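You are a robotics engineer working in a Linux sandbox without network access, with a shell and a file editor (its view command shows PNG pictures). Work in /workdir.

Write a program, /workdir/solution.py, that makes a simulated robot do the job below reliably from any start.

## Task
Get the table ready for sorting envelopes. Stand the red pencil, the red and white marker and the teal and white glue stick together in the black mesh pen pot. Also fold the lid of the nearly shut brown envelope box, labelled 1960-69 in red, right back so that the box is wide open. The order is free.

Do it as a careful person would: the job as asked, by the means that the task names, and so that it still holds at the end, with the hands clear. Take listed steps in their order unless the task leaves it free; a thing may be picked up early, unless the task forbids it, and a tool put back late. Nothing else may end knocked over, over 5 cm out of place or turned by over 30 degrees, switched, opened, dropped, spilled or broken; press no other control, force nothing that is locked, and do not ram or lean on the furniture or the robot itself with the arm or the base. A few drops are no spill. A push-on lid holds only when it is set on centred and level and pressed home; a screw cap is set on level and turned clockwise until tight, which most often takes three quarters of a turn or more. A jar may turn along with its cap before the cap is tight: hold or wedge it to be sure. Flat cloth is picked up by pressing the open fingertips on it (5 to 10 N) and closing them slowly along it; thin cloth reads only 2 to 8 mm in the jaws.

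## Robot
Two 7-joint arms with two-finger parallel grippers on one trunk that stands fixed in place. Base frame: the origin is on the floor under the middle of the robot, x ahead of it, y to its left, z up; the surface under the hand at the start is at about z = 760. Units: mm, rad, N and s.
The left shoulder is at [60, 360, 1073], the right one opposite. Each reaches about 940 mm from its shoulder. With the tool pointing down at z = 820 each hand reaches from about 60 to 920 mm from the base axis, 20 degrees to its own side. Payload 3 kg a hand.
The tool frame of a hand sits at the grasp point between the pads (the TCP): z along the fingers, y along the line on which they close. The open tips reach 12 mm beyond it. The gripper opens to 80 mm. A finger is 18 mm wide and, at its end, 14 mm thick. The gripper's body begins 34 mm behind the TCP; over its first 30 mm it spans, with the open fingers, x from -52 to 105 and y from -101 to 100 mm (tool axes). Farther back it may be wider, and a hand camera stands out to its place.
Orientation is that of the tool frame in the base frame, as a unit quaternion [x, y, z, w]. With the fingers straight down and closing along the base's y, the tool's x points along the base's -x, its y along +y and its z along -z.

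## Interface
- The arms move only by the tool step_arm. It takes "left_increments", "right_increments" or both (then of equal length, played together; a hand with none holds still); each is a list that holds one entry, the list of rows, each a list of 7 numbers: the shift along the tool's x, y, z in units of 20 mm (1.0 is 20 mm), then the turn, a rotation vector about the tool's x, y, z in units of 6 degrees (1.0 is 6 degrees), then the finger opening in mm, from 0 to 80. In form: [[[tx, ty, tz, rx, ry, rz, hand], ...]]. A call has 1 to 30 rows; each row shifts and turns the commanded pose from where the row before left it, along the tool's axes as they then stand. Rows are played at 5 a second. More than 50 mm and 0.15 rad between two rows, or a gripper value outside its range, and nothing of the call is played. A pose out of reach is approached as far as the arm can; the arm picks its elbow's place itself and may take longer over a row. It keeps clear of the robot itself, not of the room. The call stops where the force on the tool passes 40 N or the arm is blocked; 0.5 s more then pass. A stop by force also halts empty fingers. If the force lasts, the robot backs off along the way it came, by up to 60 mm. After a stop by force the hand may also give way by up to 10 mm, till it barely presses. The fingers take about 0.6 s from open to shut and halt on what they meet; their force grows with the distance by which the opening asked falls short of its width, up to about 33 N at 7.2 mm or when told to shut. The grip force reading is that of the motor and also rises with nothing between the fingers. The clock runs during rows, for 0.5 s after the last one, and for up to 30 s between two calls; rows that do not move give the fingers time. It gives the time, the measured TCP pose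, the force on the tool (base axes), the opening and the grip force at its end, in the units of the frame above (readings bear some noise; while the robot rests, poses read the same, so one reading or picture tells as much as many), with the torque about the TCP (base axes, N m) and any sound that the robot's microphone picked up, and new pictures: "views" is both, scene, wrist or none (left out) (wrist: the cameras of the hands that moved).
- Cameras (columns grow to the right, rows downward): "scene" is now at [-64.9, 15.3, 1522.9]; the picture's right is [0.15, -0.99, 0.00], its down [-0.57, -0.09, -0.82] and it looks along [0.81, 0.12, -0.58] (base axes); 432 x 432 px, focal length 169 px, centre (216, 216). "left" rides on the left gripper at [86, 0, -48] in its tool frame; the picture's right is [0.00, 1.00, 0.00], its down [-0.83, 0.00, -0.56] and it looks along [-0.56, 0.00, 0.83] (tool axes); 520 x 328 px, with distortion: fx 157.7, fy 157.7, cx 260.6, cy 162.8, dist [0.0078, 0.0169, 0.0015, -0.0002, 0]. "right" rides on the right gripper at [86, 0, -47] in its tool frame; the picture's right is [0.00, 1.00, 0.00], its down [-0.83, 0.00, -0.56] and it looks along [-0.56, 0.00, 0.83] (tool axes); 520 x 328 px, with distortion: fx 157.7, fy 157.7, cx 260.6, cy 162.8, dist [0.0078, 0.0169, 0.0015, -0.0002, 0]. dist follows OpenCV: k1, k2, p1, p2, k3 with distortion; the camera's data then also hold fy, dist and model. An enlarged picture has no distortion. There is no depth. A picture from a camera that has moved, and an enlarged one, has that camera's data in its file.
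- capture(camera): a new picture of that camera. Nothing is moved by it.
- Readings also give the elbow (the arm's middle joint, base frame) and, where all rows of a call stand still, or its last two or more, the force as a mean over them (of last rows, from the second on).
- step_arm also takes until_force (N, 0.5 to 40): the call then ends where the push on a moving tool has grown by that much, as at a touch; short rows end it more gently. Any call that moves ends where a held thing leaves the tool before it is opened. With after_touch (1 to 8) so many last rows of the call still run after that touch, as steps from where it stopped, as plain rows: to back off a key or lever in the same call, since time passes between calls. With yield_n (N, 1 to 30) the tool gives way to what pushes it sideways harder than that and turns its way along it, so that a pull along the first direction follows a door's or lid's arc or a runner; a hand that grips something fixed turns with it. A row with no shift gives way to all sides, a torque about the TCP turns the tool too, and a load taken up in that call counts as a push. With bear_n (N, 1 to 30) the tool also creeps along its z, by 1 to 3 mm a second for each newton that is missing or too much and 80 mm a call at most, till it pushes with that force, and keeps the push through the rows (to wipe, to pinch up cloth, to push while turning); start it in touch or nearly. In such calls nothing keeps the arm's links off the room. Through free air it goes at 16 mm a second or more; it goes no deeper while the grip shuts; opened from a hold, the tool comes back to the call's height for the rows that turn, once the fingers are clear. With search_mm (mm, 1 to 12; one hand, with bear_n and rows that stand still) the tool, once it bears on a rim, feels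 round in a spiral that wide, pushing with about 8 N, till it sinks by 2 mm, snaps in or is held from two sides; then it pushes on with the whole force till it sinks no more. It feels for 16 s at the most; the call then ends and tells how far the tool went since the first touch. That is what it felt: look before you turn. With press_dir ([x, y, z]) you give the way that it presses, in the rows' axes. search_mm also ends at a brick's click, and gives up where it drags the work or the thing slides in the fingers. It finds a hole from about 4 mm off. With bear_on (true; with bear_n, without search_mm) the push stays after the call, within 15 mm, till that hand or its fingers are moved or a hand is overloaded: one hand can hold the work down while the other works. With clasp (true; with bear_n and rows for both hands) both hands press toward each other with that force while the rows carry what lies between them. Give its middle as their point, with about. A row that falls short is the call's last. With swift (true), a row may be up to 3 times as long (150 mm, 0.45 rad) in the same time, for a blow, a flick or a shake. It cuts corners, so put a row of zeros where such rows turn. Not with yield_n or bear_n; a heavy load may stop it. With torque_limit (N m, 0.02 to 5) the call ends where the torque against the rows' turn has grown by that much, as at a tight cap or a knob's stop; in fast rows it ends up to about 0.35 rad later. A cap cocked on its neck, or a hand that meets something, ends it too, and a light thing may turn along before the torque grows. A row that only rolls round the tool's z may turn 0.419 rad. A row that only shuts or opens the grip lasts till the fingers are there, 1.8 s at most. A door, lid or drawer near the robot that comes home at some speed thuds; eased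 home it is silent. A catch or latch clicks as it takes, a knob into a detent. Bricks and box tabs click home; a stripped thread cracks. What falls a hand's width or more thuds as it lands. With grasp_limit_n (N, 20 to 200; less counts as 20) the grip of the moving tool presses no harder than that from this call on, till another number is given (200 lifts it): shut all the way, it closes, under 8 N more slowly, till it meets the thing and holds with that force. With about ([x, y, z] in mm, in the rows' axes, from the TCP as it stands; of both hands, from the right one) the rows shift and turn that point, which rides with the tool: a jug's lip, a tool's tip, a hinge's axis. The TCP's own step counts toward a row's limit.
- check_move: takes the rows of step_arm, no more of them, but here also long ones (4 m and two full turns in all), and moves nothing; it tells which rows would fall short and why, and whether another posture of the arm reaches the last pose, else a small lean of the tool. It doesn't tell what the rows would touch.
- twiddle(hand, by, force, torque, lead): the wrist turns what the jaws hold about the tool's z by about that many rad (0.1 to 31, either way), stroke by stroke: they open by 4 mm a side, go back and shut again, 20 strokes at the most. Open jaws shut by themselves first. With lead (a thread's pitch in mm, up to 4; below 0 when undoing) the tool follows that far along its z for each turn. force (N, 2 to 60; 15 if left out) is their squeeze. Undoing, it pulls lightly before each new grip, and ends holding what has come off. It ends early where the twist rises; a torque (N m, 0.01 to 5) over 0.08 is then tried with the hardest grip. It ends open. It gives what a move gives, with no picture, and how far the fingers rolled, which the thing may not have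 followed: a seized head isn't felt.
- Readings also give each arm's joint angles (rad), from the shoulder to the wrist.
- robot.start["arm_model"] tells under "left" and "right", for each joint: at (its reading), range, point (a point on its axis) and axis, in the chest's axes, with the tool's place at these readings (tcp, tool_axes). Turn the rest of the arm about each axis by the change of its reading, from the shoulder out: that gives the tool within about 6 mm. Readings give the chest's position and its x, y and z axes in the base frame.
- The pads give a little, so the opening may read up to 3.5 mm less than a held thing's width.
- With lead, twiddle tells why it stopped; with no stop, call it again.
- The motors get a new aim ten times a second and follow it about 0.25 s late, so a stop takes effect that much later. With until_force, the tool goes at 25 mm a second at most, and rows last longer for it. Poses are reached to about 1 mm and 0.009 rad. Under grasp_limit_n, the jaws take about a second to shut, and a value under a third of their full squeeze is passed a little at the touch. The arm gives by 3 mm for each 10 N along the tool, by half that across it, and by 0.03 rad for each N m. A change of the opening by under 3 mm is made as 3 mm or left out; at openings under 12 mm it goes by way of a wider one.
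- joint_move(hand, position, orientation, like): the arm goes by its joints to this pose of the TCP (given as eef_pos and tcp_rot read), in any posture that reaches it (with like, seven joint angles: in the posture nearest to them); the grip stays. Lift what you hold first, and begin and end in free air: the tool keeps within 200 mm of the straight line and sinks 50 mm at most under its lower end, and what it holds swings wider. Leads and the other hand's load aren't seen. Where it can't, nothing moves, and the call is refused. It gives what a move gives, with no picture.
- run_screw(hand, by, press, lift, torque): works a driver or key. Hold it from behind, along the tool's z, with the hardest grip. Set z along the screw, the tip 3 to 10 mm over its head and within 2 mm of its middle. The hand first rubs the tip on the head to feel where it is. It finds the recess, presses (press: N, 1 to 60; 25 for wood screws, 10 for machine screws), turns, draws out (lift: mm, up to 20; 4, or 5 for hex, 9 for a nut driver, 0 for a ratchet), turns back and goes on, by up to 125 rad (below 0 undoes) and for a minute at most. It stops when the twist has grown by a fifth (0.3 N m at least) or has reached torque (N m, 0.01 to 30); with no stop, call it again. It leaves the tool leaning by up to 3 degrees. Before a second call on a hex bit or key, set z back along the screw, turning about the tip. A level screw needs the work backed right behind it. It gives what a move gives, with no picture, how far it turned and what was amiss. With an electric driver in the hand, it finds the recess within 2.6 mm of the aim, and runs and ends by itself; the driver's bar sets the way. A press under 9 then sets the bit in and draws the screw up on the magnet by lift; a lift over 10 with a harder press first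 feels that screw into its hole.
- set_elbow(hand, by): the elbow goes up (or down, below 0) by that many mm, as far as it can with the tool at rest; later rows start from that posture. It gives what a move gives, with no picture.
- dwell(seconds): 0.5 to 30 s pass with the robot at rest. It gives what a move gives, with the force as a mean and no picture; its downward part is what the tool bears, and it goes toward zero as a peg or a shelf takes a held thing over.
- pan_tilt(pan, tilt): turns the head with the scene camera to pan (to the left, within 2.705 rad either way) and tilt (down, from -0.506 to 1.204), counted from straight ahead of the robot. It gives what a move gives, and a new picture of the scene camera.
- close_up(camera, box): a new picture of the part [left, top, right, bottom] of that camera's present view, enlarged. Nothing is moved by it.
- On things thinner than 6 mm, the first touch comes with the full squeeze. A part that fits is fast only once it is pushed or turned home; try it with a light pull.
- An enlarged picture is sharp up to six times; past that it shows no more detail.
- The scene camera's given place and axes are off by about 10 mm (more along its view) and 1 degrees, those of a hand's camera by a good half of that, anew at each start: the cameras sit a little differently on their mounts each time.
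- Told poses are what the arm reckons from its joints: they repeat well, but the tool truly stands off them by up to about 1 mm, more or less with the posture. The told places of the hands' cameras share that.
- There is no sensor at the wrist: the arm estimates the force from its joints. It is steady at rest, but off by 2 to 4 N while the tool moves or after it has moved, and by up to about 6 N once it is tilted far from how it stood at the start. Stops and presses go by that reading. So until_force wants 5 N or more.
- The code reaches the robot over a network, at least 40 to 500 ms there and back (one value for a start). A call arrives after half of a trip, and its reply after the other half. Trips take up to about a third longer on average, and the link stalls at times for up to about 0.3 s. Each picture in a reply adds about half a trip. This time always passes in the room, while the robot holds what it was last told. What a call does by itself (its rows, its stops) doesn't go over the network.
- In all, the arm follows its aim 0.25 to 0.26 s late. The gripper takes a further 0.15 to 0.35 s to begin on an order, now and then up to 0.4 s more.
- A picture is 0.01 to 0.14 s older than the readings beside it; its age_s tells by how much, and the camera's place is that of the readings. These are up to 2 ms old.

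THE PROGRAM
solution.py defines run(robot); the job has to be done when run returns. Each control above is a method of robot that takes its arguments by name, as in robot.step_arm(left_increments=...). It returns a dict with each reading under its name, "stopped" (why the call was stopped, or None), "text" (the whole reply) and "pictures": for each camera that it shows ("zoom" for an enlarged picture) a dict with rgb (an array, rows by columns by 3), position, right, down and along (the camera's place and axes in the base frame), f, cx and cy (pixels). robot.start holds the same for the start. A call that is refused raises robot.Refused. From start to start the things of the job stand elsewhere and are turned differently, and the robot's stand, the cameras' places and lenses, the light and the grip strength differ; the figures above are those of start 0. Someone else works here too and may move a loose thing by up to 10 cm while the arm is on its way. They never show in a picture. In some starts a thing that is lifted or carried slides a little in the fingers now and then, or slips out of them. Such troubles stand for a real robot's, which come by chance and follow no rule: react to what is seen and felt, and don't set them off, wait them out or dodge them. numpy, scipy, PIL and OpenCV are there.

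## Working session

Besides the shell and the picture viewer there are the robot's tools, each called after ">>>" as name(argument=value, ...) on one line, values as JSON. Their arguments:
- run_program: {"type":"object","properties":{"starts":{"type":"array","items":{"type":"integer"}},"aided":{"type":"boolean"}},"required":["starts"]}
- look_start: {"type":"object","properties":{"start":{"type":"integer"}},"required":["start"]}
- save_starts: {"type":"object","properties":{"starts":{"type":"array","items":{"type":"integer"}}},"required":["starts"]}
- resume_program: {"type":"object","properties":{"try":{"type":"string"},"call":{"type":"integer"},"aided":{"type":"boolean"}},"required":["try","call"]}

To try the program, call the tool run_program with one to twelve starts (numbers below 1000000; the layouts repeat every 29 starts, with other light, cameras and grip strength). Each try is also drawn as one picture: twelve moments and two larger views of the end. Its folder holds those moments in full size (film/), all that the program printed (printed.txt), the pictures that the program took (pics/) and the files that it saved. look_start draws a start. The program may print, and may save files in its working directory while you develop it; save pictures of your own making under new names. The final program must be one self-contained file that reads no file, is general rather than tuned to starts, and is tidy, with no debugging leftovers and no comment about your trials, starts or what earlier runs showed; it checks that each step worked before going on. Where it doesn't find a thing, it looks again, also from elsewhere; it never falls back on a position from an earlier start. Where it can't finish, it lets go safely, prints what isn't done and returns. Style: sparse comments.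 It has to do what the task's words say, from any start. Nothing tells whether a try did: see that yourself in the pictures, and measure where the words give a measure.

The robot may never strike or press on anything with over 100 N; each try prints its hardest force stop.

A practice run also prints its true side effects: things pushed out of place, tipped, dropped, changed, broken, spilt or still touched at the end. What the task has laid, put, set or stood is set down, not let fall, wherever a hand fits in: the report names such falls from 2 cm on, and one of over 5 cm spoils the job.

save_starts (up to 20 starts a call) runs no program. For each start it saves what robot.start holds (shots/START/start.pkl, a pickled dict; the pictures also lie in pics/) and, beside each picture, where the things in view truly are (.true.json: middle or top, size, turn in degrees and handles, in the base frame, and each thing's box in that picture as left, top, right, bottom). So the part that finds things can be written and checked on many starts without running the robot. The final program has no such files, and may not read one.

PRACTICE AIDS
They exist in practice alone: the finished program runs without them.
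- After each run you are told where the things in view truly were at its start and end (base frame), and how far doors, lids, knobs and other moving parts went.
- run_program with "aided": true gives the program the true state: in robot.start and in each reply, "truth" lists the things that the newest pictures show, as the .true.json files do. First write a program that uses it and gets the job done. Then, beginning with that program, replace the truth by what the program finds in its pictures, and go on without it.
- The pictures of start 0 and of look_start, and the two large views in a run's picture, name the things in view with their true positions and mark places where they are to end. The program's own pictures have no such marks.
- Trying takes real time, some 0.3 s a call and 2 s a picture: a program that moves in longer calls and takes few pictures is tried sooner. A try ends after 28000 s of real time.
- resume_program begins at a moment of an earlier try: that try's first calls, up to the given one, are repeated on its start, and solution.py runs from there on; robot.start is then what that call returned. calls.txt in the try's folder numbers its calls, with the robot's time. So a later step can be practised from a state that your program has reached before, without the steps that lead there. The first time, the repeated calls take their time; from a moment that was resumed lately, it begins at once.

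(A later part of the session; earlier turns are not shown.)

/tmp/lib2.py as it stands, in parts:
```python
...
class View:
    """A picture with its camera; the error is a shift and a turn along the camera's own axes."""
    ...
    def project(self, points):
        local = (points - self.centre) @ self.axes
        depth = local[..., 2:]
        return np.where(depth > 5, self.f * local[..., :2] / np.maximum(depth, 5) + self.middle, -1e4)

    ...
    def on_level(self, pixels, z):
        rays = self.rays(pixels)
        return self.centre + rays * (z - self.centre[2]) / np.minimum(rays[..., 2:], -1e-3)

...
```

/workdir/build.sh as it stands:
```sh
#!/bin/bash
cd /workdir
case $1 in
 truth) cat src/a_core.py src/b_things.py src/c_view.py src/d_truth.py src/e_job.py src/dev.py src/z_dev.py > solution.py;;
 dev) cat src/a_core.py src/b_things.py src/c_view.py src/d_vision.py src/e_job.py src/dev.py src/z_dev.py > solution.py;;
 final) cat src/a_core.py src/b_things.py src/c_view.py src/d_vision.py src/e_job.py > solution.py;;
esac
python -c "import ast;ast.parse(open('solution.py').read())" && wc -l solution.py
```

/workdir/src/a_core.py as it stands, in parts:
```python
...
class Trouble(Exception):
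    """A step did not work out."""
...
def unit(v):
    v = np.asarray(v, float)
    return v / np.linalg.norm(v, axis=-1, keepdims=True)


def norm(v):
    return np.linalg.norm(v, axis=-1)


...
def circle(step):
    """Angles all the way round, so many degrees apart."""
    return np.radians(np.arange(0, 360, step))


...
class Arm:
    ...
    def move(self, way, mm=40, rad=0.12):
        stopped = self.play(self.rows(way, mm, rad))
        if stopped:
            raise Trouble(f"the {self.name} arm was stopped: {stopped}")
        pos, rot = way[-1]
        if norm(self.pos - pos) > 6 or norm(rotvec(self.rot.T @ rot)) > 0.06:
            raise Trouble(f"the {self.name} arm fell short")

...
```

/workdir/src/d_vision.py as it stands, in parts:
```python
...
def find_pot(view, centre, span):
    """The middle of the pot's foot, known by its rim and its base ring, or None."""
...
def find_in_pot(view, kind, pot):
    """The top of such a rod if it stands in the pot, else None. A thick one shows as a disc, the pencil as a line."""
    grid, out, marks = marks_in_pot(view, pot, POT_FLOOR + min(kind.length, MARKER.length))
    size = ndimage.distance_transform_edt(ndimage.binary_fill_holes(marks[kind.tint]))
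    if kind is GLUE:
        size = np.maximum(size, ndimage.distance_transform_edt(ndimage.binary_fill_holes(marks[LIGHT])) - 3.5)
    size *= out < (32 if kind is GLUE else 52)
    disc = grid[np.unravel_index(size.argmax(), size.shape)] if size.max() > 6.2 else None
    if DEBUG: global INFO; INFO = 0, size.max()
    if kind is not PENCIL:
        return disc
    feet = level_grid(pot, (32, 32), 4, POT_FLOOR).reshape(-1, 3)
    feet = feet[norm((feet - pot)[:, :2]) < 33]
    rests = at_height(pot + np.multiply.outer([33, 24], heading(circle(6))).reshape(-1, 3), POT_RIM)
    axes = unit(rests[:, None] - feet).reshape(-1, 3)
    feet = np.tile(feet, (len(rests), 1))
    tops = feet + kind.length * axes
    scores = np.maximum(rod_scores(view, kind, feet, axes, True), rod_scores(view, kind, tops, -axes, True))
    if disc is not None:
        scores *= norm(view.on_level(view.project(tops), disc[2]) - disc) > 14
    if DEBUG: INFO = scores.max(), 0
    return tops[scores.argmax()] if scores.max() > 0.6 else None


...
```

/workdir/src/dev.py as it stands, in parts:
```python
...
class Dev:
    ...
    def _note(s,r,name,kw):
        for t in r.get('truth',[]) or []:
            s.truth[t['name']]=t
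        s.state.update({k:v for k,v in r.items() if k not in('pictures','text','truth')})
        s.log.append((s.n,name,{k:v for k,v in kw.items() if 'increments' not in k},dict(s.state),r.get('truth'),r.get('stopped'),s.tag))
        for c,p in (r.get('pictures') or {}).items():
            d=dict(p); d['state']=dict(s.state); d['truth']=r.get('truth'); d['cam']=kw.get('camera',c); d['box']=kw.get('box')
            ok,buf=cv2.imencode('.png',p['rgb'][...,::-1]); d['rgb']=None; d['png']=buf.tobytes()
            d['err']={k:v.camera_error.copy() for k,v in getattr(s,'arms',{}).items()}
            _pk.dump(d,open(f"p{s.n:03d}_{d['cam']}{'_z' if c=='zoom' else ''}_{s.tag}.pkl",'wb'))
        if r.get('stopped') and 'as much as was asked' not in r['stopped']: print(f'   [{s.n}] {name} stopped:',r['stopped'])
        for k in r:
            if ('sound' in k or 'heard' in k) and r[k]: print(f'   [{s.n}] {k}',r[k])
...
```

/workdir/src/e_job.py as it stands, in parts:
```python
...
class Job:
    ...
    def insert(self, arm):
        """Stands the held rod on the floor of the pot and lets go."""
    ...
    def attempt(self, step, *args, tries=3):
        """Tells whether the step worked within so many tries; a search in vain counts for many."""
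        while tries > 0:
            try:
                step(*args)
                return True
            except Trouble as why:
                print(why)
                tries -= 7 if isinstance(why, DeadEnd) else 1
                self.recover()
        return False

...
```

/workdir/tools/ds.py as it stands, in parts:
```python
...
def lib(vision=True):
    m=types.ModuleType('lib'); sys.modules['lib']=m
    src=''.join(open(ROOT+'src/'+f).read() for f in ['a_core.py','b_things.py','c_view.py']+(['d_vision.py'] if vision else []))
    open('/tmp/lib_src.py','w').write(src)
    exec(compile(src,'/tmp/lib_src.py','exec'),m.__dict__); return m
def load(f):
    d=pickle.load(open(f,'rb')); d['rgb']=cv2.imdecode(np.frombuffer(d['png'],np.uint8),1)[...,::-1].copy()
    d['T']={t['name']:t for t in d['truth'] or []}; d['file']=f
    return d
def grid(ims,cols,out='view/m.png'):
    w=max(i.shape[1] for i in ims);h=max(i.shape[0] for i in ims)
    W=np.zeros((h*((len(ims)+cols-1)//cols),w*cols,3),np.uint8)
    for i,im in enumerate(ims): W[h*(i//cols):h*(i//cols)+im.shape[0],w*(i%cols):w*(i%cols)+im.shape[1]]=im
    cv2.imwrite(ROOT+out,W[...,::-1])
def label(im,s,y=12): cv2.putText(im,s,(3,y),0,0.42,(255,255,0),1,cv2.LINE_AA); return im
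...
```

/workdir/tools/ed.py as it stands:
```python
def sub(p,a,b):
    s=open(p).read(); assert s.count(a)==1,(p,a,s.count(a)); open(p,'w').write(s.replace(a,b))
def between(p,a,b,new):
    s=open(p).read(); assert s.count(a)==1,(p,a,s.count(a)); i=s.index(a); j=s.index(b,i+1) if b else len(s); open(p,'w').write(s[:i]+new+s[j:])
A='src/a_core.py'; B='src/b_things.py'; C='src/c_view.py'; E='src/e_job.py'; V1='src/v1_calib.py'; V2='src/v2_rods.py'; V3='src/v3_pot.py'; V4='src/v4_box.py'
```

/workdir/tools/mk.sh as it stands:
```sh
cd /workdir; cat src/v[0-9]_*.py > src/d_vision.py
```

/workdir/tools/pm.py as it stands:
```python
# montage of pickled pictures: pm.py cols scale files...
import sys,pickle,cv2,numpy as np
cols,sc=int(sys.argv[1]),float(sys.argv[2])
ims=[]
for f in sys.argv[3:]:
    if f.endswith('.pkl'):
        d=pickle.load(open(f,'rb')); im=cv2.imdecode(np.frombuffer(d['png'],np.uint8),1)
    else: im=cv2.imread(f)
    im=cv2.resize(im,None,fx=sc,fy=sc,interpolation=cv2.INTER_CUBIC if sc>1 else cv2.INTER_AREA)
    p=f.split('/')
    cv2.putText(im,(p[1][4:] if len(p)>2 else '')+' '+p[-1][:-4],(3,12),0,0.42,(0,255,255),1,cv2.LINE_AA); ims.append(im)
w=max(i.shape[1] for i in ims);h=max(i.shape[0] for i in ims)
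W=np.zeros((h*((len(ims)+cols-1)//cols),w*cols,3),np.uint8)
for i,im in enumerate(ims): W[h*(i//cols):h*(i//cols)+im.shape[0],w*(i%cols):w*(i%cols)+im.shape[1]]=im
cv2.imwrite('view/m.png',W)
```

>>> run_program(starts=[23,24,27,28,0,1,3,4,5,10,19,8], aided=true)

```text
start 23: the program ran to its end; ended at 318 s after 161 calls; force stops 0; side effects: none; picture: runs/018_start23/film.png
truly, at the start (base frame, mm): glue stick middle [393.0, 71.0, 808.0], turned -129.0 degrees; pen pot middle [434.0, -189.0, 809.0], turned 0.0 degrees; marker pen middle [527.0, 26.0, 769.0], turned -6.0 degrees; pencil middle [531.0, 160.0, 764.0], turned -176.0 degrees; sixties envelope box lid middle [839.0, 85.0, 907.0], turned to 18.2 degrees (shut 0.0, open 178.0)
truly, at the end (base frame, mm): glue stick middle [421.0, -190.0, 812.0], turned -129.0 degrees; pen pot middle [434.0, -189.0, 809.0], turned 0.0 degrees; marker pen middle [453.0, -191.0, 831.0], turned 175.0 degrees; pencil middle [446.0, -218.0, 850.0], turned -68.0 degrees; sixties envelope box lid middle [840.0, 304.0, 894.0], turned to 180.1 degrees (shut 0.0, open 178.0)
truly, parts that move: sixties envelope box lid turns from 0 (shut) to 178 (open) degrees: 18.2 at the start, 18.2 to 180.1 on the way, 180.1 at the end
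[46] glue r [394.  71.] 0 
[98] mark r [479.  32.] 44 
[131] penc r [468. 155.] 44 
Done.
real 431 cpu 14 calls 161

start 24: the program ran to its end; ended at 340 s after 163 calls; force stops 0; side effects: none; picture: runs/018_start24/film.png
truly, at the start (base frame, mm): glue stick middle [320.0, 131.0, 808.0], turned -82.0 degrees; pen pot middle [486.0, -209.0, 809.0], turned -92.0 degrees; marker pen middle [321.0, -53.0, 769.0], turned 100.0 degrees; pencil middle [442.0, 241.0, 764.0], turned 171.0 degrees; sixties envelope box lid middle [839.0, 85.0, 907.0], turned to 18.2 degrees (shut 0.0, open 178.0)
truly, at the end (base frame, mm): glue stick middle [470.0, -211.0, 812.0], turned -82.0 degrees; pen pot middle [486.0, -210.0, 809.0], turned -92.0 degrees; marker pen middle [507.0, -209.0, 831.0], turned 125.0 degrees; pencil middle [492.0, -241.0, 850.0], turned -78.0 degrees; sixties envelope box lid middle [840.0, 304.0, 894.0], turned to 180.1 degrees (shut 0.0, open 178.0)
truly, parts that move: sixties envelope box lid turns from 0 (shut) to 178 (open) degrees: 18.2 at the start, 18.2 to 180.1 on the way, 180.1 at the end
[46] glue r [321. 130.] 0 
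[102] mark r [312.  -9.] 44 
[133] penc r [380. 250.] 35 
Done.
real 430 cpu 14 calls 163

start 27: the program ran to its end; ended at 340 s after 165 calls; force stops 0; side effects: none; picture: runs/018_start27/film.png
truly, at the start (base frame, mm): glue stick middle [393.0, -8.0, 808.0], turned -129.0 degrees; pen pot middle [383.0, -407.0, 809.0], turned 22.0 degrees; marker pen middle [442.0, -69.0, 769.0], turned 82.0 degrees; pencil middle [573.0, -18.0, 764.0], turned -174.0 degrees; sixties envelope box lid middle [889.0, 35.0, 907.0], turned to 18.2 degrees (shut 0.0, open 178.0)
truly, at the end (base frame, mm): glue stick middle [369.0, -406.0, 812.0], turned -145.0 degrees; pen pot middle [383.0, -408.0, 809.0], turned 22.0 degrees; marker pen middle [402.0, -411.0, 831.0], turned 118.0 degrees; pencil middle [390.0, -439.0, 850.0], turned -80.0 degrees; sixties envelope box lid middle [890.0, 254.0, 894.0], turned to 180.1 degrees (shut 0.0, open 178.0)
truly, parts that move: sixties envelope box lid turns from 0 (shut) to 178 (open) degrees: 18.2 at the start, 18.2 to 180.1 on the way, 180.1 at the end
[46] glue r [393.  -8.] -25 
[98] mark r [ 436. -118.] 44 
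[128] penc r [513. -26.] 35 
[136] penc r [494.  37.] 44 
Done.
real 464 cpu 14 calls 165

start 28: the program ran to its end; ended at 299 s after 184 calls; force stops 0; side effects: none; picture: runs/018_start28/film.png
truly, at the start (base frame, mm): glue stick middle [433.0, 94.0, 808.0], turned 154.0 degrees; pen pot middle [494.0, -225.0, 809.0], turned 94.0 degrees; marker pen middle [428.0, -58.0, 769.0], turned 74.0 degrees; pencil middle [339.0, -54.0, 764.0], turned 64.0 degrees; sixties envelope box lid middle [839.0, -15.0, 907.0], turned to 18.2 degrees (shut 0.0, open 178.0)
truly, at the end (base frame, mm): glue stick middle [479.0, -226.0, 812.0], turned 154.0 degrees; pen pot middle [494.0, -225.0, 809.0], turned 94.0 degrees; marker pen middle [515.0, -223.0, 831.0], turned 123.0 degrees; pencil middle [500.0, -195.0, 849.0], turned 74.0 degrees; sixties envelope box lid middle [840.0, 204.0, 894.0], turned to 180.1 degrees (shut 0.0, open 178.0)
truly, parts that move: sixties envelope box lid turns from 0 (shut) to 178 (open) degrees: 18.2 at the start, 18.2 to 180.1 on the way, 180.1 at the end
[53] glue r [434.  95.] 0 
[105] mark r [441. -11.] 44 
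[134] penc r [368.   3.] 44 
   [146] step_arm stopped: stopped in row 5 (right hand): the held thing left the tool; the commanded pose is now the measured one
the right arm was stopped: stopped in row 5 (right hand): the held thing left the tool; the commanded pose is now the measured one
[146] setdown
[156] penc r [397.   6.] 44 
Done.
real 411 cpu 14 calls 184

start 0: the program ran to its end; ended at 289 s after 163 calls; force stops 0; side effects: none; picture: runs/018_start0/film.png
truly, at the start (base frame, mm): glue stick middle [501.0, 443.0, 808.0], turned -95.0 degrees; pen pot middle [446.0, -254.0, 809.0], turned -67.0 degrees; marker pen middle [446.0, -26.0, 769.0], turned 79.0 degrees; pencil middle [419.0, 183.0, 764.0], turned 53.0 degrees; sixties envelope box lid middle [839.0, 85.0, 907.0], turned to 18.2 degrees (shut 0.0, open 178.0); first-day cover stack middle [695.0, -88.0, 820.0], turned -88.0 degrees; first-day cover stack middle [706.0, -88.0, 820.0], turned -88.0 degrees; first-day cover stack middle [721.0, -87.0, 820.0], turned -88.0 degrees; first-day cover stack middle [736.0, -87.0, 820.0], turned -88.0 degrees; first-day cover stack middle [749.0, -86.0, 820.0], turned -88.0 degrees; first-day cover stack middle [761.0, -86.0, 820.0], turned -88.0 degrees; first-day cover stack middle [775.0, -86.0, 820.0], turned -88.0 degrees; first-day cover stack middle [788.0, -85.0, 820.0], turned -88.0 degrees; first-day cover middle [795.0, -85.0, 821.0], turned -88.0 degrees; first-day cover stack middle [802.0, -85.0, 820.0], turned -88.0 degrees
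truly, at the end (base frame, mm): glue stick middle [459.0, -251.0, 812.0], turned 175.0 degrees; pen pot middle [446.0, -254.0, 809.0], turned -67.0 degrees; marker pen middle [428.0, -251.0, 831.0], turned -175.0 degrees; pencil middle [435.0, -282.0, 848.0], turned 58.0 degrees; sixties envelope box lid middle [839.0, 304.0, 894.0], turned to 180.1 degrees (shut 0.0, open 178.0)
truly, parts that move: sixties envelope box lid turns from 0 (shut) to 178 (open) degrees: 18.2 at the start, 18.2 to 180.1 on the way, 180.1 at the end
[48] glue l [499. 445.] 0 
[102] mark r [454.  21.] 44 
[131] penc l [383. 135.] 44 
[146] slid [1, -1]
Done.
real 395 cpu 13 calls 163

start 1: the program ran to its end; ended at 269 s after 159 calls; force stops 0; side effects: none; picture: runs/018_start1/film.png
truly, at the start (base frame, mm): glue stick middle [475.0, 67.0, 808.0], turned -133.0 degrees; pen pot middle [383.0, -217.0, 809.0], turned 98.0 degrees; marker pen middle [433.0, -65.0, 769.0], turned -97.0 degrees; pencil middle [584.0, 64.0, 764.0], turned -56.0 degrees; sixties envelope box lid middle [839.0, 35.0, 907.0], turned to 18.2 degrees (shut 0.0, open 178.0); first-day cover stack middle [652.0, 372.0, 820.0], turned -91.0 degrees; first-day cover stack middle [665.0, 372.0, 820.0], turned -91.0 degrees; first-day cover stack middle [679.0, 372.0, 820.0], turned -91.0 degrees; first-day cover stack middle [692.0, 371.0, 820.0], turned -91.0 degrees; first-day cover stack middle [705.0, 371.0, 820.0], turned -91.0 degrees
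truly, at the end (base frame, mm): glue stick middle [369.0, -217.0, 812.0], turned -134.0 degrees; pen pot middle [383.0, -217.0, 809.0], turned 98.0 degrees; marker pen middle [402.0, -218.0, 831.0], turned 132.0 degrees; pencil middle [388.0, -249.0, 849.0], turned 99.0 degrees; sixties envelope box lid middle [840.0, 254.0, 894.0], turned to 180.1 degrees (shut 0.0, open 178.0)
truly, parts that move: sixties envelope box lid turns from 0 (shut) to 178 (open) degrees: 18.2 at the start, 18.2 to 180.1 on the way, 180.1 at the end
[46] glue l [474.  66.] 0 
[102] mark r [439. -18.] 44 
[131] penc r [550. 113.] 44 
Done.
real 380 cpu 14 calls 159

start 3: the program ran to its end; ended at 292 s after 163 calls; force stops 0; side effects: none; picture: runs/018_start3/film.png
truly, at the start (base frame, mm): glue stick middle [524.0, -20.0, 808.0], turned -86.0 degrees; pen pot middle [306.0, -219.0, 809.0], turned -149.0 degrees; marker pen middle [381.0, -50.0, 769.0], turned -81.0 degrees; pencil middle [385.0, 119.0, 764.0], turned 71.0 degrees; sixties envelope box lid middle [789.0, 35.0, 907.0], turned to 18.2 degrees (shut 0.0, open 178.0); first-day cover stack middle [645.0, -138.0, 820.0], turned -88.0 degrees; first-day cover stack middle [656.0, -138.0, 820.0], turned -88.0 degrees; first-day cover stack middle [670.0, -137.0, 820.0], turned -88.0 degrees; first-day cover stack middle [686.0, -137.0, 820.0], turned -88.0 degrees; first-day cover stack middle [699.0, -137.0, 820.0], turned -88.0 degrees; first-day cover stack middle [711.0, -136.0, 820.0], turned -88.0 degrees; first-day cover stack middle [725.0, -136.0, 820.0], turned -88.0 degrees; first-day cover stack middle [738.0, -136.0, 820.0], turned -88.0 degrees; first-day cover middle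 [744.0, -135.0, 821.0], turned -88.0 degrees; first-day cover stack middle [752.0, -135.0, 820.0], turned -88.0 degrees; first-day cover stack middle [629.0, 372.0, 820.0], turned -91.0 degrees
truly, at the end (base frame, mm): glue stick middle [322.0, -224.0, 812.0], turned -87.0 degrees; pen pot middle [306.0, -219.0, 809.0], turned -149.0 degrees; marker pen middle [296.0, -204.0, 831.0], turned 146.0 degrees; pencil middle [282.0, -238.0, 849.0], turned 39.0 degrees; sixties envelope box lid middle [790.0, 254.0, 894.0], turned to 180.1 degrees (shut 0.0, open 178.0)
truly, parts that move: sixties envelope box lid turns from 0 (shut) to 178 (open) degrees: 18.2 at the start, 18.2 to 180.1 on the way, 180.1 at the end
[46] glue l [523. -19.] 0 
[102] mark r [374.  -2.] 26 
[131] penc l [365.  63.] 44 
Done.
real 414 cpu 15 calls 163

start 4: the program ran to its end; ended at 327 s after 189 calls; force stops 0; side effects: none; picture: runs/018_start4/film.png
truly, at the start (base frame, mm): glue stick middle [385.0, 439.0, 808.0], turned -38.0 degrees; pen pot middle [379.0, -338.0, 809.0], turned -20.0 degrees; marker pen middle [452.0, 32.0, 769.0], turned 109.0 degrees; pencil middle [469.0, 245.0, 764.0], turned 12.0 degrees; sixties envelope box lid middle [889.0, 85.0, 907.0], turned to 18.2 degrees (shut 0.0, open 178.0)
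truly, at the end (base frame, mm): glue stick middle [362.0, -349.0, 812.0], turned -21.0 degrees; pen pot middle [378.0, -339.0, 809.0], turned -19.0 degrees; marker pen middle [401.0, -343.0, 832.0], turned 176.0 degrees; pencil middle [358.0, -333.0, 838.0], turned 30.0 degrees; sixties envelope box lid middle [890.0, 304.0, 894.0], turned to 180.1 degrees (shut 0.0, open 178.0)
truly, parts that move: sixties envelope box lid turns from 0 (shut) to 178 (open) degrees: 18.2 at the start, 18.2 to 180.1 on the way, 180.1 at the end
[48] glue l [383. 439.] -25 
[103] mark r [465. -15.] 44 
   [117] step_arm stopped: stopped in row 6 (right hand): the held thing left the tool; the commanded pose is now the measured one
the right arm was stopped: stopped in row 6 (right hand): the held thing left the tool; the commanded pose is now the measured one
[117] setdown
[127] mark r [481. -50.] 44 
[159] penc r [409. 232.] 44 
Done.
real 453 cpu 15 calls 189

start 5: the program ran to its end; ended at 328 s after 184 calls; force stops 0; side effects: none; picture: runs/018_start5/film.png
truly, at the start (base frame, mm): glue stick middle [306.0, 228.0, 808.0], turned -54.0 degrees; pen pot middle [379.0, -289.0, 809.0], turned -110.0 degrees; marker pen middle [579.0, -132.0, 769.0], turned 48.0 degrees; pencil middle [512.0, 34.0, 764.0], turned -77.0 degrees; sixties envelope box lid middle [839.0, -65.0, 907.0], turned to 18.2 degrees (shut 0.0, open 178.0); first-day cover stack middle [695.0, -238.0, 820.0], turned -88.0 degrees; first-day cover stack middle [706.0, -238.0, 820.0], turned -88.0 degrees; first-day cover stack middle [720.0, -237.0, 820.0], turned -88.0 degrees; first-day cover stack middle [736.0, -237.0, 820.0], turned -88.0 degrees
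truly, at the end (base frame, mm): glue stick middle [357.0, -291.0, 812.0], turned 136.0 degrees; pen pot middle [378.0, -290.0, 809.0], turned -111.0 degrees; marker pen middle [395.0, -293.0, 831.0], turned -141.0 degrees; pencil middle [377.0, -259.0, 849.0], turned -85.0 degrees; sixties envelope box lid middle [840.0, 154.0, 894.0], turned to 180.1 degrees (shut 0.0, open 178.0)
truly, parts that move: sixties envelope box lid turns from 0 (shut) to 178 (open) degrees: 18.2 at the start, 18.2 to 180.1 on the way, 180.1 at the end
[48] glue r [306. 226.] 25 
   [61] step_arm stopped: stopped in row 23 (right hand): the held thing left the tool; the commanded pose is now the measured one
the right arm was stopped: stopped in row 23 (right hand): the held thing left the tool; the commanded pose is now the measured one
[61] setdown
[71] glue r [411. -66.] 44 
[125] mark r [ 547. -166.] 35 
[156] penc r [499.  91.] 44 
Done.
real 455 cpu 16 calls 184

start 10: the program ran to its end; ended at 289 s after 166 calls; force stops 0; side effects: none; picture: runs/018_start10/film.png
truly, at the start (base frame, mm): glue stick middle [514.0, 233.0, 808.0], turned -68.0 degrees; pen pot middle [553.0, -245.0, 809.0], turned -136.0 degrees; marker pen middle [346.0, -19.0, 769.0], turned 140.0 degrees; pencil middle [569.0, 49.0, 764.0], turned 49.0 degrees; sixties envelope box lid middle [839.0, 35.0, 907.0], turned to 18.2 degrees (shut 0.0, open 178.0); first-day cover stack middle [652.0, 372.0, 820.0], turned -91.0 degrees; first-day cover stack middle [665.0, 372.0, 820.0], turned -91.0 degrees; first-day cover stack middle [679.0, 372.0, 820.0], turned -91.0 degrees; first-day cover stack middle [692.0, 371.0, 820.0], turned -91.0 degrees; first-day cover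 stack middle [705.0, 371.0, 820.0], turned -91.0 degrees; first-day cover stack middle [720.0, 371.0, 820.0], turned -91.0 degrees; first-day cover stack middle [734.0, 371.0, 820.0], turned -91.0 degrees; first-day cover stack middle [695.0, -138.0, 820.0], turned -88.0 degrees; first-day cover stack middle [745.0, 371.0, 820.0], turned -91.0 degrees; first-day cover stack middle [706.0, -138.0, 820.0], turned -88.0 degrees; first-day cover stack middle [757.0, 371.0, 820.0], turned -91.0 degrees
truly, at the end (base frame, mm): glue stick middle [533.0, -249.0, 812.0], turned -99.0 degrees; pen pot middle [553.0, -246.0, 809.0], turned -136.0 degrees; marker pen middle [574.0, -247.0, 832.0], turned 177.0 degrees; pencil middle [543.0, -276.0, 849.0], turned 62.0 degrees; sixties envelope box lid middle [840.0, 254.0, 894.0], turned to 180.1 degrees (shut 0.0, open 178.0)
truly, parts that move: sixties envelope box lid turns from 0 (shut) to 178 (open) degrees: 18.2 at the start, 18.2 to 180.1 on the way, 180.1 at the end
[51] glue r [516. 234.] 0 
[105] mark r [381. -52.] 44 
[118] slid [1, -1]
[134] penc l [529.   3.] 44 
Done.
real 411 cpu 14 calls 166

start 19: the program ran to its end; ended at 286 s after 171 calls; force stops 0; side effects: none; picture: runs/018_start19/film.png
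truly, at the start (base frame, mm): glue stick middle [255.0, -35.0, 808.0], turned 177.0 degrees; pen pot middle [358.0, -325.0, 809.0], turned -73.0 degrees; marker pen middle [535.0, -135.0, 769.0], turned -178.0 degrees; pencil middle [490.0, 5.0, 764.0], turned -19.0 degrees; sixties envelope box lid middle [789.0, -15.0, 907.0], turned to 18.2 degrees (shut 0.0, open 178.0); first-day cover stack middle [670.0, 321.0, 820.0], turned -91.0 degrees; first-day cover stack middle [655.0, 321.0, 820.0], turned -91.0 degrees; first-day cover stack middle [684.0, 321.0, 820.0], turned -91.0 degrees; first-day cover stack middle [642.0, 322.0, 820.0], turned -91.0 degrees; first-day cover stack middle [695.0, 321.0, 820.0], turned -91.0 degrees; first-day cover stack middle [629.0, 322.0, 820.0], turned -91.0 degrees; first-day cover stack middle [707.0, 321.0, 820.0], turned -91.0 degrees; first-day cover stack middle [615.0, 322.0, 820.0], turned -91.0 degrees; first-day cover stack middle [720.0, 321.0, 820.0], turned -91.0 degrees; first-day cover stack middle [602.0, 322.0, 820.0], turned -91.0 degrees; first-day cover stack middle [735.0, 321.0, 820.0], turned -91.0 degrees
truly, at the end (base frame, mm): glue stick middle [344.0, -330.0, 812.0], turned 176.0 degrees; pen pot middle [358.0, -325.0, 809.0], turned -73.0 degrees; marker pen middle [375.0, -324.0, 831.0], turned -176.0 degrees; pencil middle [359.0, -294.0, 849.0], turned -90.0 degrees; sixties envelope box lid middle [790.0, 204.0, 894.0], turned to 180.1 degrees (shut 0.0, open 178.0)
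truly, parts that move: sixties envelope box lid turns from 0 (shut) to 178 (open) degrees: 18.2 at the start, 18.2 to 180.1 on the way, 180.1 at the end
[49] glue l [255. -35.] 0 
[105] mark r [ 488. -136.] 26 
[113] mark r [477. -48.] 44 
[143] penc r [434.  24.] 44 
Done.
real 417 cpu 15 calls 171

start 8: the program ran to its end; ended at 375 s after 210 calls; force stops 0; side effects: none; picture: runs/018_start8/film.png
truly, at the start (base frame, mm): glue stick middle [406.0, 148.0, 808.0], turned 130.0 degrees; pen pot middle [331.0, -189.0, 809.0], turned -1.0 degrees; marker pen middle [317.0, -47.0, 769.0], turned 162.0 degrees; pencil middle [527.0, -171.0, 764.0], turned -137.0 degrees; sixties envelope box lid middle [789.0, 35.0, 907.0], turned to 18.2 degrees (shut 0.0, open 178.0)
truly, at the end (base frame, mm): glue stick middle [318.0, -183.0, 812.0], turned 129.0 degrees; pen pot middle [331.0, -189.0, 809.0], turned -1.0 degrees; marker pen middle [353.0, -188.0, 831.0], turned 168.0 degrees; pencil middle [331.0, -220.0, 849.0], turned -91.0 degrees; sixties envelope box lid middle [790.0, 254.0, 894.0], turned to 180.1 degrees (shut 0.0, open 178.0)
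truly, parts that move: sixties envelope box lid turns from 0 (shut) to 178 (open) degrees: 18.2 at the start, 18.2 to 180.1 on the way, 180.1 at the end
[46] glue l [405. 149.] 0 
[102] mark r [271. -33.] 44 
[115] slid [-2, 1]
[131] penc r [ 500. -194.] 0 relay
[141] setdown
   [144] step_arm stopped: stopped in row 7 (right hand): the held thing left the tool; the commanded pose is now the measured one
the right arm was stopped: stopped in row 7 (right hand): the held thing left the tool; the commanded pose is now the measured one
[144] setdown
[154] penc l [ 491. -109.] 0 relay
[166] setdown
[180] penc r [392.  62.] 44 
Done.
real 495 cpu 18 calls 210
```

```bash
cd /workdir && cat tools/tin2.py; timeout 550 python tools/tin2.py runs/01[678]_* 2>&1 | tail -30
```

```text
import sys,time,re; sys.path.insert(0,'tools')
from ds import *
np.set_printoptions(precision=2,suppress=True,linewidth=200)
L=lib(); L.DEBUG=True; E=pickle.load(open('view/errs.pk','rb'))
K={'glue':(L.GLUE,'glue stick'),'marker':(L.MARKER,'marker pen'),'pencil':(L.PENCIL,'pencil')}
res={(k,i):[] for k in K for i in (0,1)}; bad=[]; ts=[]
for r in sys.argv[1:]:
    fs=sorted(glob.glob(f'{r}/p*z_inspectpot.pkl'))
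    for f in fs[:3]+fs[3:][-3:]:
        d=load(f)
        if 'pen pot' not in d['T']: continue
        v=L.View(d,d['err'][d['cam']] if d['err'][d['cam']].any() else E[r,d['cam']]); c=np.array(d['T']['pen pot']['centre']); p=L.find_pot(v,c,(45,45))
        if p is None: print(f,'no pot',L.INFO); continue
        for k,(kind,name) in K.items():
            t=d['T'].get(name); ins=int(bool(t and np.linalg.norm((np.array(t['centre'])-c)[:2])<45 and t['centre'][2]>795))
            t0=time.time(); top=L.find_in_pot(v,kind,p); ts.append(time.time()-t0); res[k,ins].append(L.INFO)
            if (top is not None)!=ins: print(f,k,ins,np.array(L.INFO)); bad.append(f)
for k,a in res.items():
    a=np.array(a); print(k,len(a),'score',np.sort(a[:,0])[:6] if k[1] else np.sort(a[:,0])[-6:],'disc',np.sort(a[:,1])[:6] if k[1] else np.sort(a[:,1])[-6:])
print(max(ts)); open('view/bad.txt','w').write(' '.join(bad))
runs/017_start15/p130_left_z_inspectpot.pkl pencil 0 [0.66 0.  ]
runs/017_start2/p166_right_z_inspectpot.pkl pencil 0 [0.74 0.  ]
runs/017_start2/p188_right_z_inspectpot.pkl pencil 0 [0.71 0.  ]
runs/017_start22/p131_right_z_inspectpot.pkl pencil 0 [0.73 0.  ]
runs/017_start23/p183_right_z_inspectpot.pkl pencil 0 [0.63 0.  ]
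runs/017_start24/p123_right_z_inspectpot.pkl pencil 0 [0.68 0.  ]
runs/017_start24/p140_right_z_inspectpot.pkl pencil 0 [0.67 0.  ]
runs/017_start24/p163_right_z_inspectpot.pkl pencil 0 [0.66 0.  ]
runs/017_start27/p132_right_z_inspectpot.pkl pencil 0 [0.65 0.  ]
runs/017_start27/p229_right_z_inspectpot.pkl pencil 0 [0.67 0.  ]
runs/017_start27/p273_right_z_inspectpot.pkl pencil 0 [0.68 0.  ]
runs/017_start7/p129_right_z_inspectpot.pkl pencil 0 [0.8 0. ]
runs/018_start0/p128_right_z_inspectpot.pkl pencil 0 [0.65 0.  ]
runs/018_start1/p128_right_z_inspectpot.pkl pencil 0 [0.66 0.  ]
runs/018_start19/p140_right_z_inspectpot.pkl pencil 0 [0.74 0.  ]
runs/018_start23/p126_right_z_inspectpot.pkl pencil 0 [0.64 0.  ]
runs/018_start24/p128_right_z_inspectpot.pkl pencil 0 [0.74 0.  ]
runs/018_start27/p125_right_z_inspectpot.pkl pencil 0 [0.72 0.  ]
runs/018_start28/p131_right_z_inspectpot.pkl pencil 0 [0.68 0.  ]
runs/018_start28/p153_right_z_inspectpot.pkl pencil 0 [0.72 0.  ]
runs/018_start3/p128_right_z_inspectpot.pkl pencil 0 [0.68 0.  ]
runs/018_start8/p128_right_z_inspectpot.pkl pencil 0 [0.69 0.  ]
runs/018_start8/p151_right_z_inspectpot.pkl pencil 0 [0.65 0.  ]
('glue', 0) 48 score [0. 0. 0. 0. 0. 0.] disc [0. 0. 0. 0. 0. 0.]
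('glue', 1) 123 score [0. 0. 0. 0. 0. 0.] disc [ 7.9   8.5   8.54  8.58 10.05 10.05]
('marker', 0) 86 score [0. 0. 0. 0. 0. 0.] disc [0. 0. 0. 0. 1. 5.]
('marker', 1) 85 score [0. 0. 0. 0. 0. 0.] disc [8.06 8.25 8.25 8.25 8.49 8.49]
('pencil', 0) 133 score [0.74 0.74 0.74 0.74 0.75 0.8 ] disc [0. 0. 0. 0. 0. 0.]
('pencil', 1) 38 score [0.83 0.9  0.92 0.93 0.93 0.93] disc [0. 0. 0. 0. 0. 0.]
0.5515198707580566
```

```bash
cd /workdir && python tools/pm.py 3 1 runs/017_start7/p129* runs/017_start2/p166* runs/018_start19/p140* $(for s in 7 2; do ls runs/017_start$s/*inspectpot* | tail -1; done) $(ls runs/018_start4/*inspectpot* | tail -1) $(ls runs/016_start18/*inspectpot* | tail -1) $(ls runs/016_start20/*inspectpot* | tail -1) $(ls runs/018_start0/*inspectpot* | tail -1)
```

```text
(no output)
```

View /workdir/view/m.png

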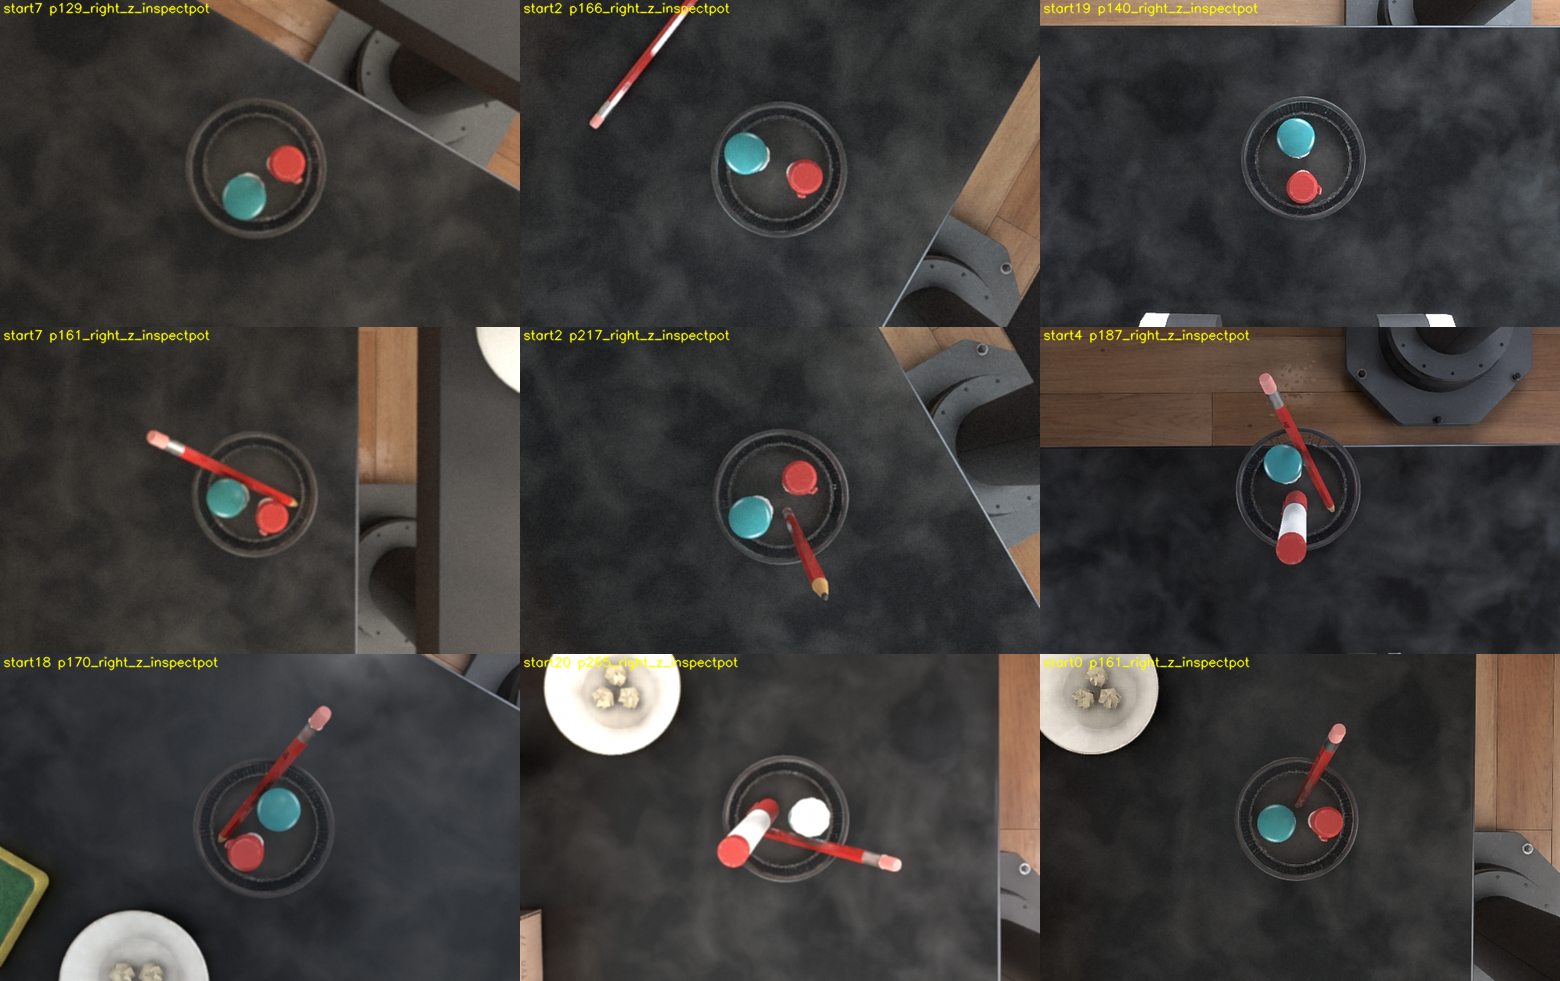

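```bash
cd /workdir && python - <<'EOF'
import sys; sys.path.insert(0,'tools')
from ed import *
sub(V3,"scores *= norm(view.on_level(view.project(tops), disc[2]) - disc) > 14","scores *= norm(view.on_level(view.project(feet + 120 * axes), disc[2]) - disc) > 12")
EOF
sh tools/mk.sh; timeout 550 python tools/tin2.py runs/01[5678]_* 2>&1 | tail -12
```

```text
runs/018_start19/p140_right_z_inspectpot.pkl pencil 0 [0.72 0.  ]
runs/018_start28/p131_right_z_inspectpot.pkl pencil 0 [0.68 0.  ]
runs/018_start28/p153_right_z_inspectpot.pkl pencil 0 [0.72 0.  ]
runs/018_start3/p128_right_z_inspectpot.pkl pencil 0 [0.68 0.  ]
runs/018_start5/p153_right_z_inspectpot.pkl pencil 0 [0.67 0.  ]
('glue', 0) 72 score [0. 0. 0. 0. 0. 0.] disc [0. 0. 0. 0. 0. 0.]
('glue', 1) 160 score [0. 0. 0. 0. 0. 0.] disc [ 7.9   8.5   8.54  8.58 10.   10.05]
('marker', 0) 120 score [0. 0. 0. 0. 0. 0.] disc [0.   0.   1.   5.   7.   7.28]
('marker', 1) 112 score [0. 0. 0. 0. 0. 0.] disc [6.71 7.07 7.21 8.06 8.25 8.25]
('pencil', 0) 185 score [0.72 0.72 0.73 0.74 0.74 0.8 ] disc [0. 0. 0. 0. 0. 0.]
('pencil', 1) 47 score [0.83 0.89 0.9  0.91 0.91 0.92] disc [0. 0. 0. 0. 0. 0.]
0.5010943412780762
```

```bash
cd /workdir && cat > /tmp/t2.py <<'EOF'
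import sys; sys.path.insert(0,'tools')
from ds import *
L=lib(); L.DEBUG=True
ims=[]
for f in open('view/bad.txt').read().split()[:9]:
    d=load(f); v=L.View(d,d['err'][d['cam']]); c=np.array(d['T']['pen pot']['centre']); p=L.find_pot(v,c,(45,45))
    top=L.find_in_pot(v,L.PENCIL,p); im=d['rgb'].copy()
    if top is not None:
        u=v.project(top); cv2.circle(im,tuple(int(x) for x in u),4,(0,255,0),1); print(f,(top-p).round(),L.INFO)
    ims.append(label(im,f[5:]))
grid(ims,3)
EOF
python /tmp/t2.py
```

```text
runs/015_start1/p145_right_z_inspectpot.pkl [ 12. -12. 178.] (np.float64(0.6963296939547244), 0)
runs/015_start6/p153_right_z_inspectpot.pkl [ 10.  18. 179.] (np.float64(0.6975428674656612), 0)
runs/015_start6/p174_right_z_inspectpot.pkl [ 11.  20. 179.] (np.float64(0.6995801028723899), 0)
runs/015_start7/p203_right_z_inspectpot.pkl [  3.  21. 179.] (np.float64(0.6099134997106515), 0)
runs/015_start8/p178_right_z_inspectpot.pkl [ 15. -12. 178.] (np.float64(0.6077358907805039), 0)
runs/015_start8/p241_left_z_inspectpot.pkl [ 12.  12. 178.] (np.float64(0.6209724189570316), 0)
runs/015_start9/p249_left_z_inspectpot.pkl [ 17. -11. 179.] (np.float64(0.6874030295472878), 0)
```

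View /workdir/view/m.png

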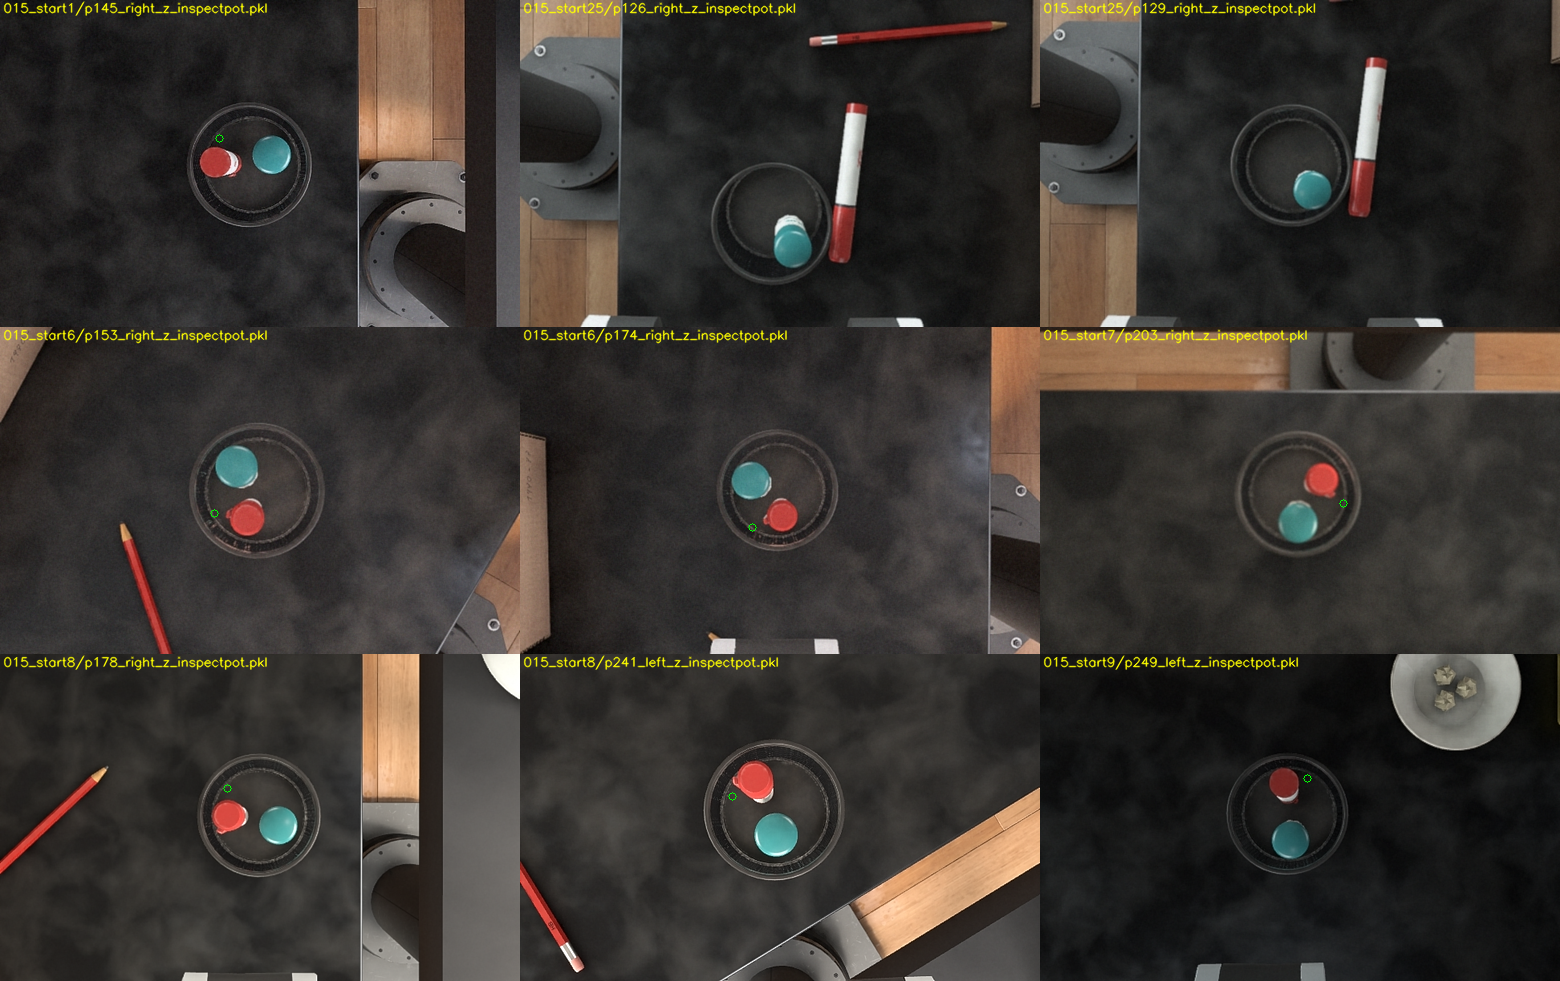

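```bash
cd /workdir && python - <<'EOF'
import sys; sys.path.insert(0,'tools')
from ed import *
sub(V3,"""    if disc is not None:
        scores *= norm(view.on_level(view.project(feet + 120 * axes), disc[2]) - disc) > 12
""","""    scores *= norm(np.cross(axes, unit(view.centre - feet))) > 0.15
""")
EOF
sh tools/mk.sh; timeout 550 python tools/tin2.py runs/01[5678]_* 2>&1 | tail -12
```

```text
runs/015_start25/p126_right_z_inspectpot.pkl marker 0 [0. 7.]
runs/015_start25/p129_right_z_inspectpot.pkl marker 0 [0.   7.28]
('glue', 0) 72 score [0. 0. 0. 0. 0. 0.] disc [0. 0. 0. 0. 0. 0.]
('glue', 1) 160 score [0. 0. 0. 0. 0. 0.] disc [ 7.9   8.5   8.54  8.58 10.   10.05]
('marker', 0) 120 score [0. 0. 0. 0. 0. 0.] disc [0.   0.   1.   5.   7.   7.28]
('marker', 1) 112 score [0. 0. 0. 0. 0. 0.] disc [6.71 7.07 7.21 8.06 8.25 8.25]
('pencil', 0) 185 score [0.49 0.49 0.51 0.51 0.52 0.54] disc [0. 0. 0. 0. 0. 0.]
('pencil', 1) 47 score [0.78 0.81 0.88 0.89 0.89 0.9 ] disc [0. 0. 0. 0. 0. 0.]
0.4540221691131592
```

```bash
cd /workdir && python - <<'EOF'
import sys; sys.path.insert(0,'tools')
from ed import *
sub(V3,"if scores.max() > 0.6 else None","if scores.max() > 0.65 else None")
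sub(E,'''            except Trouble as why:
                print(why)
                tries''','''            except Exception as why:
                print(why if isinstance(why, Trouble) else repr(why))
                tries''')
sub(A,'''        if stopped:
            raise Trouble(f"the {self.name} arm was stopped: {stopped}")''','''        if stopped:
            raise Trouble(f"the {self.name} arm: {stopped.split(';')[0]}")''')
s=open('src/dev.py').read()
s=s.replace("'as much as was asked' not in r['stopped']","'as much as was asked' not in r['stopped'] and 'held thing left' not in r['stopped']")
open('src/dev.py','w').write(s)
EOF
sh tools/mk.sh; ./build.sh dev
```

```text
1513 solution.py
```

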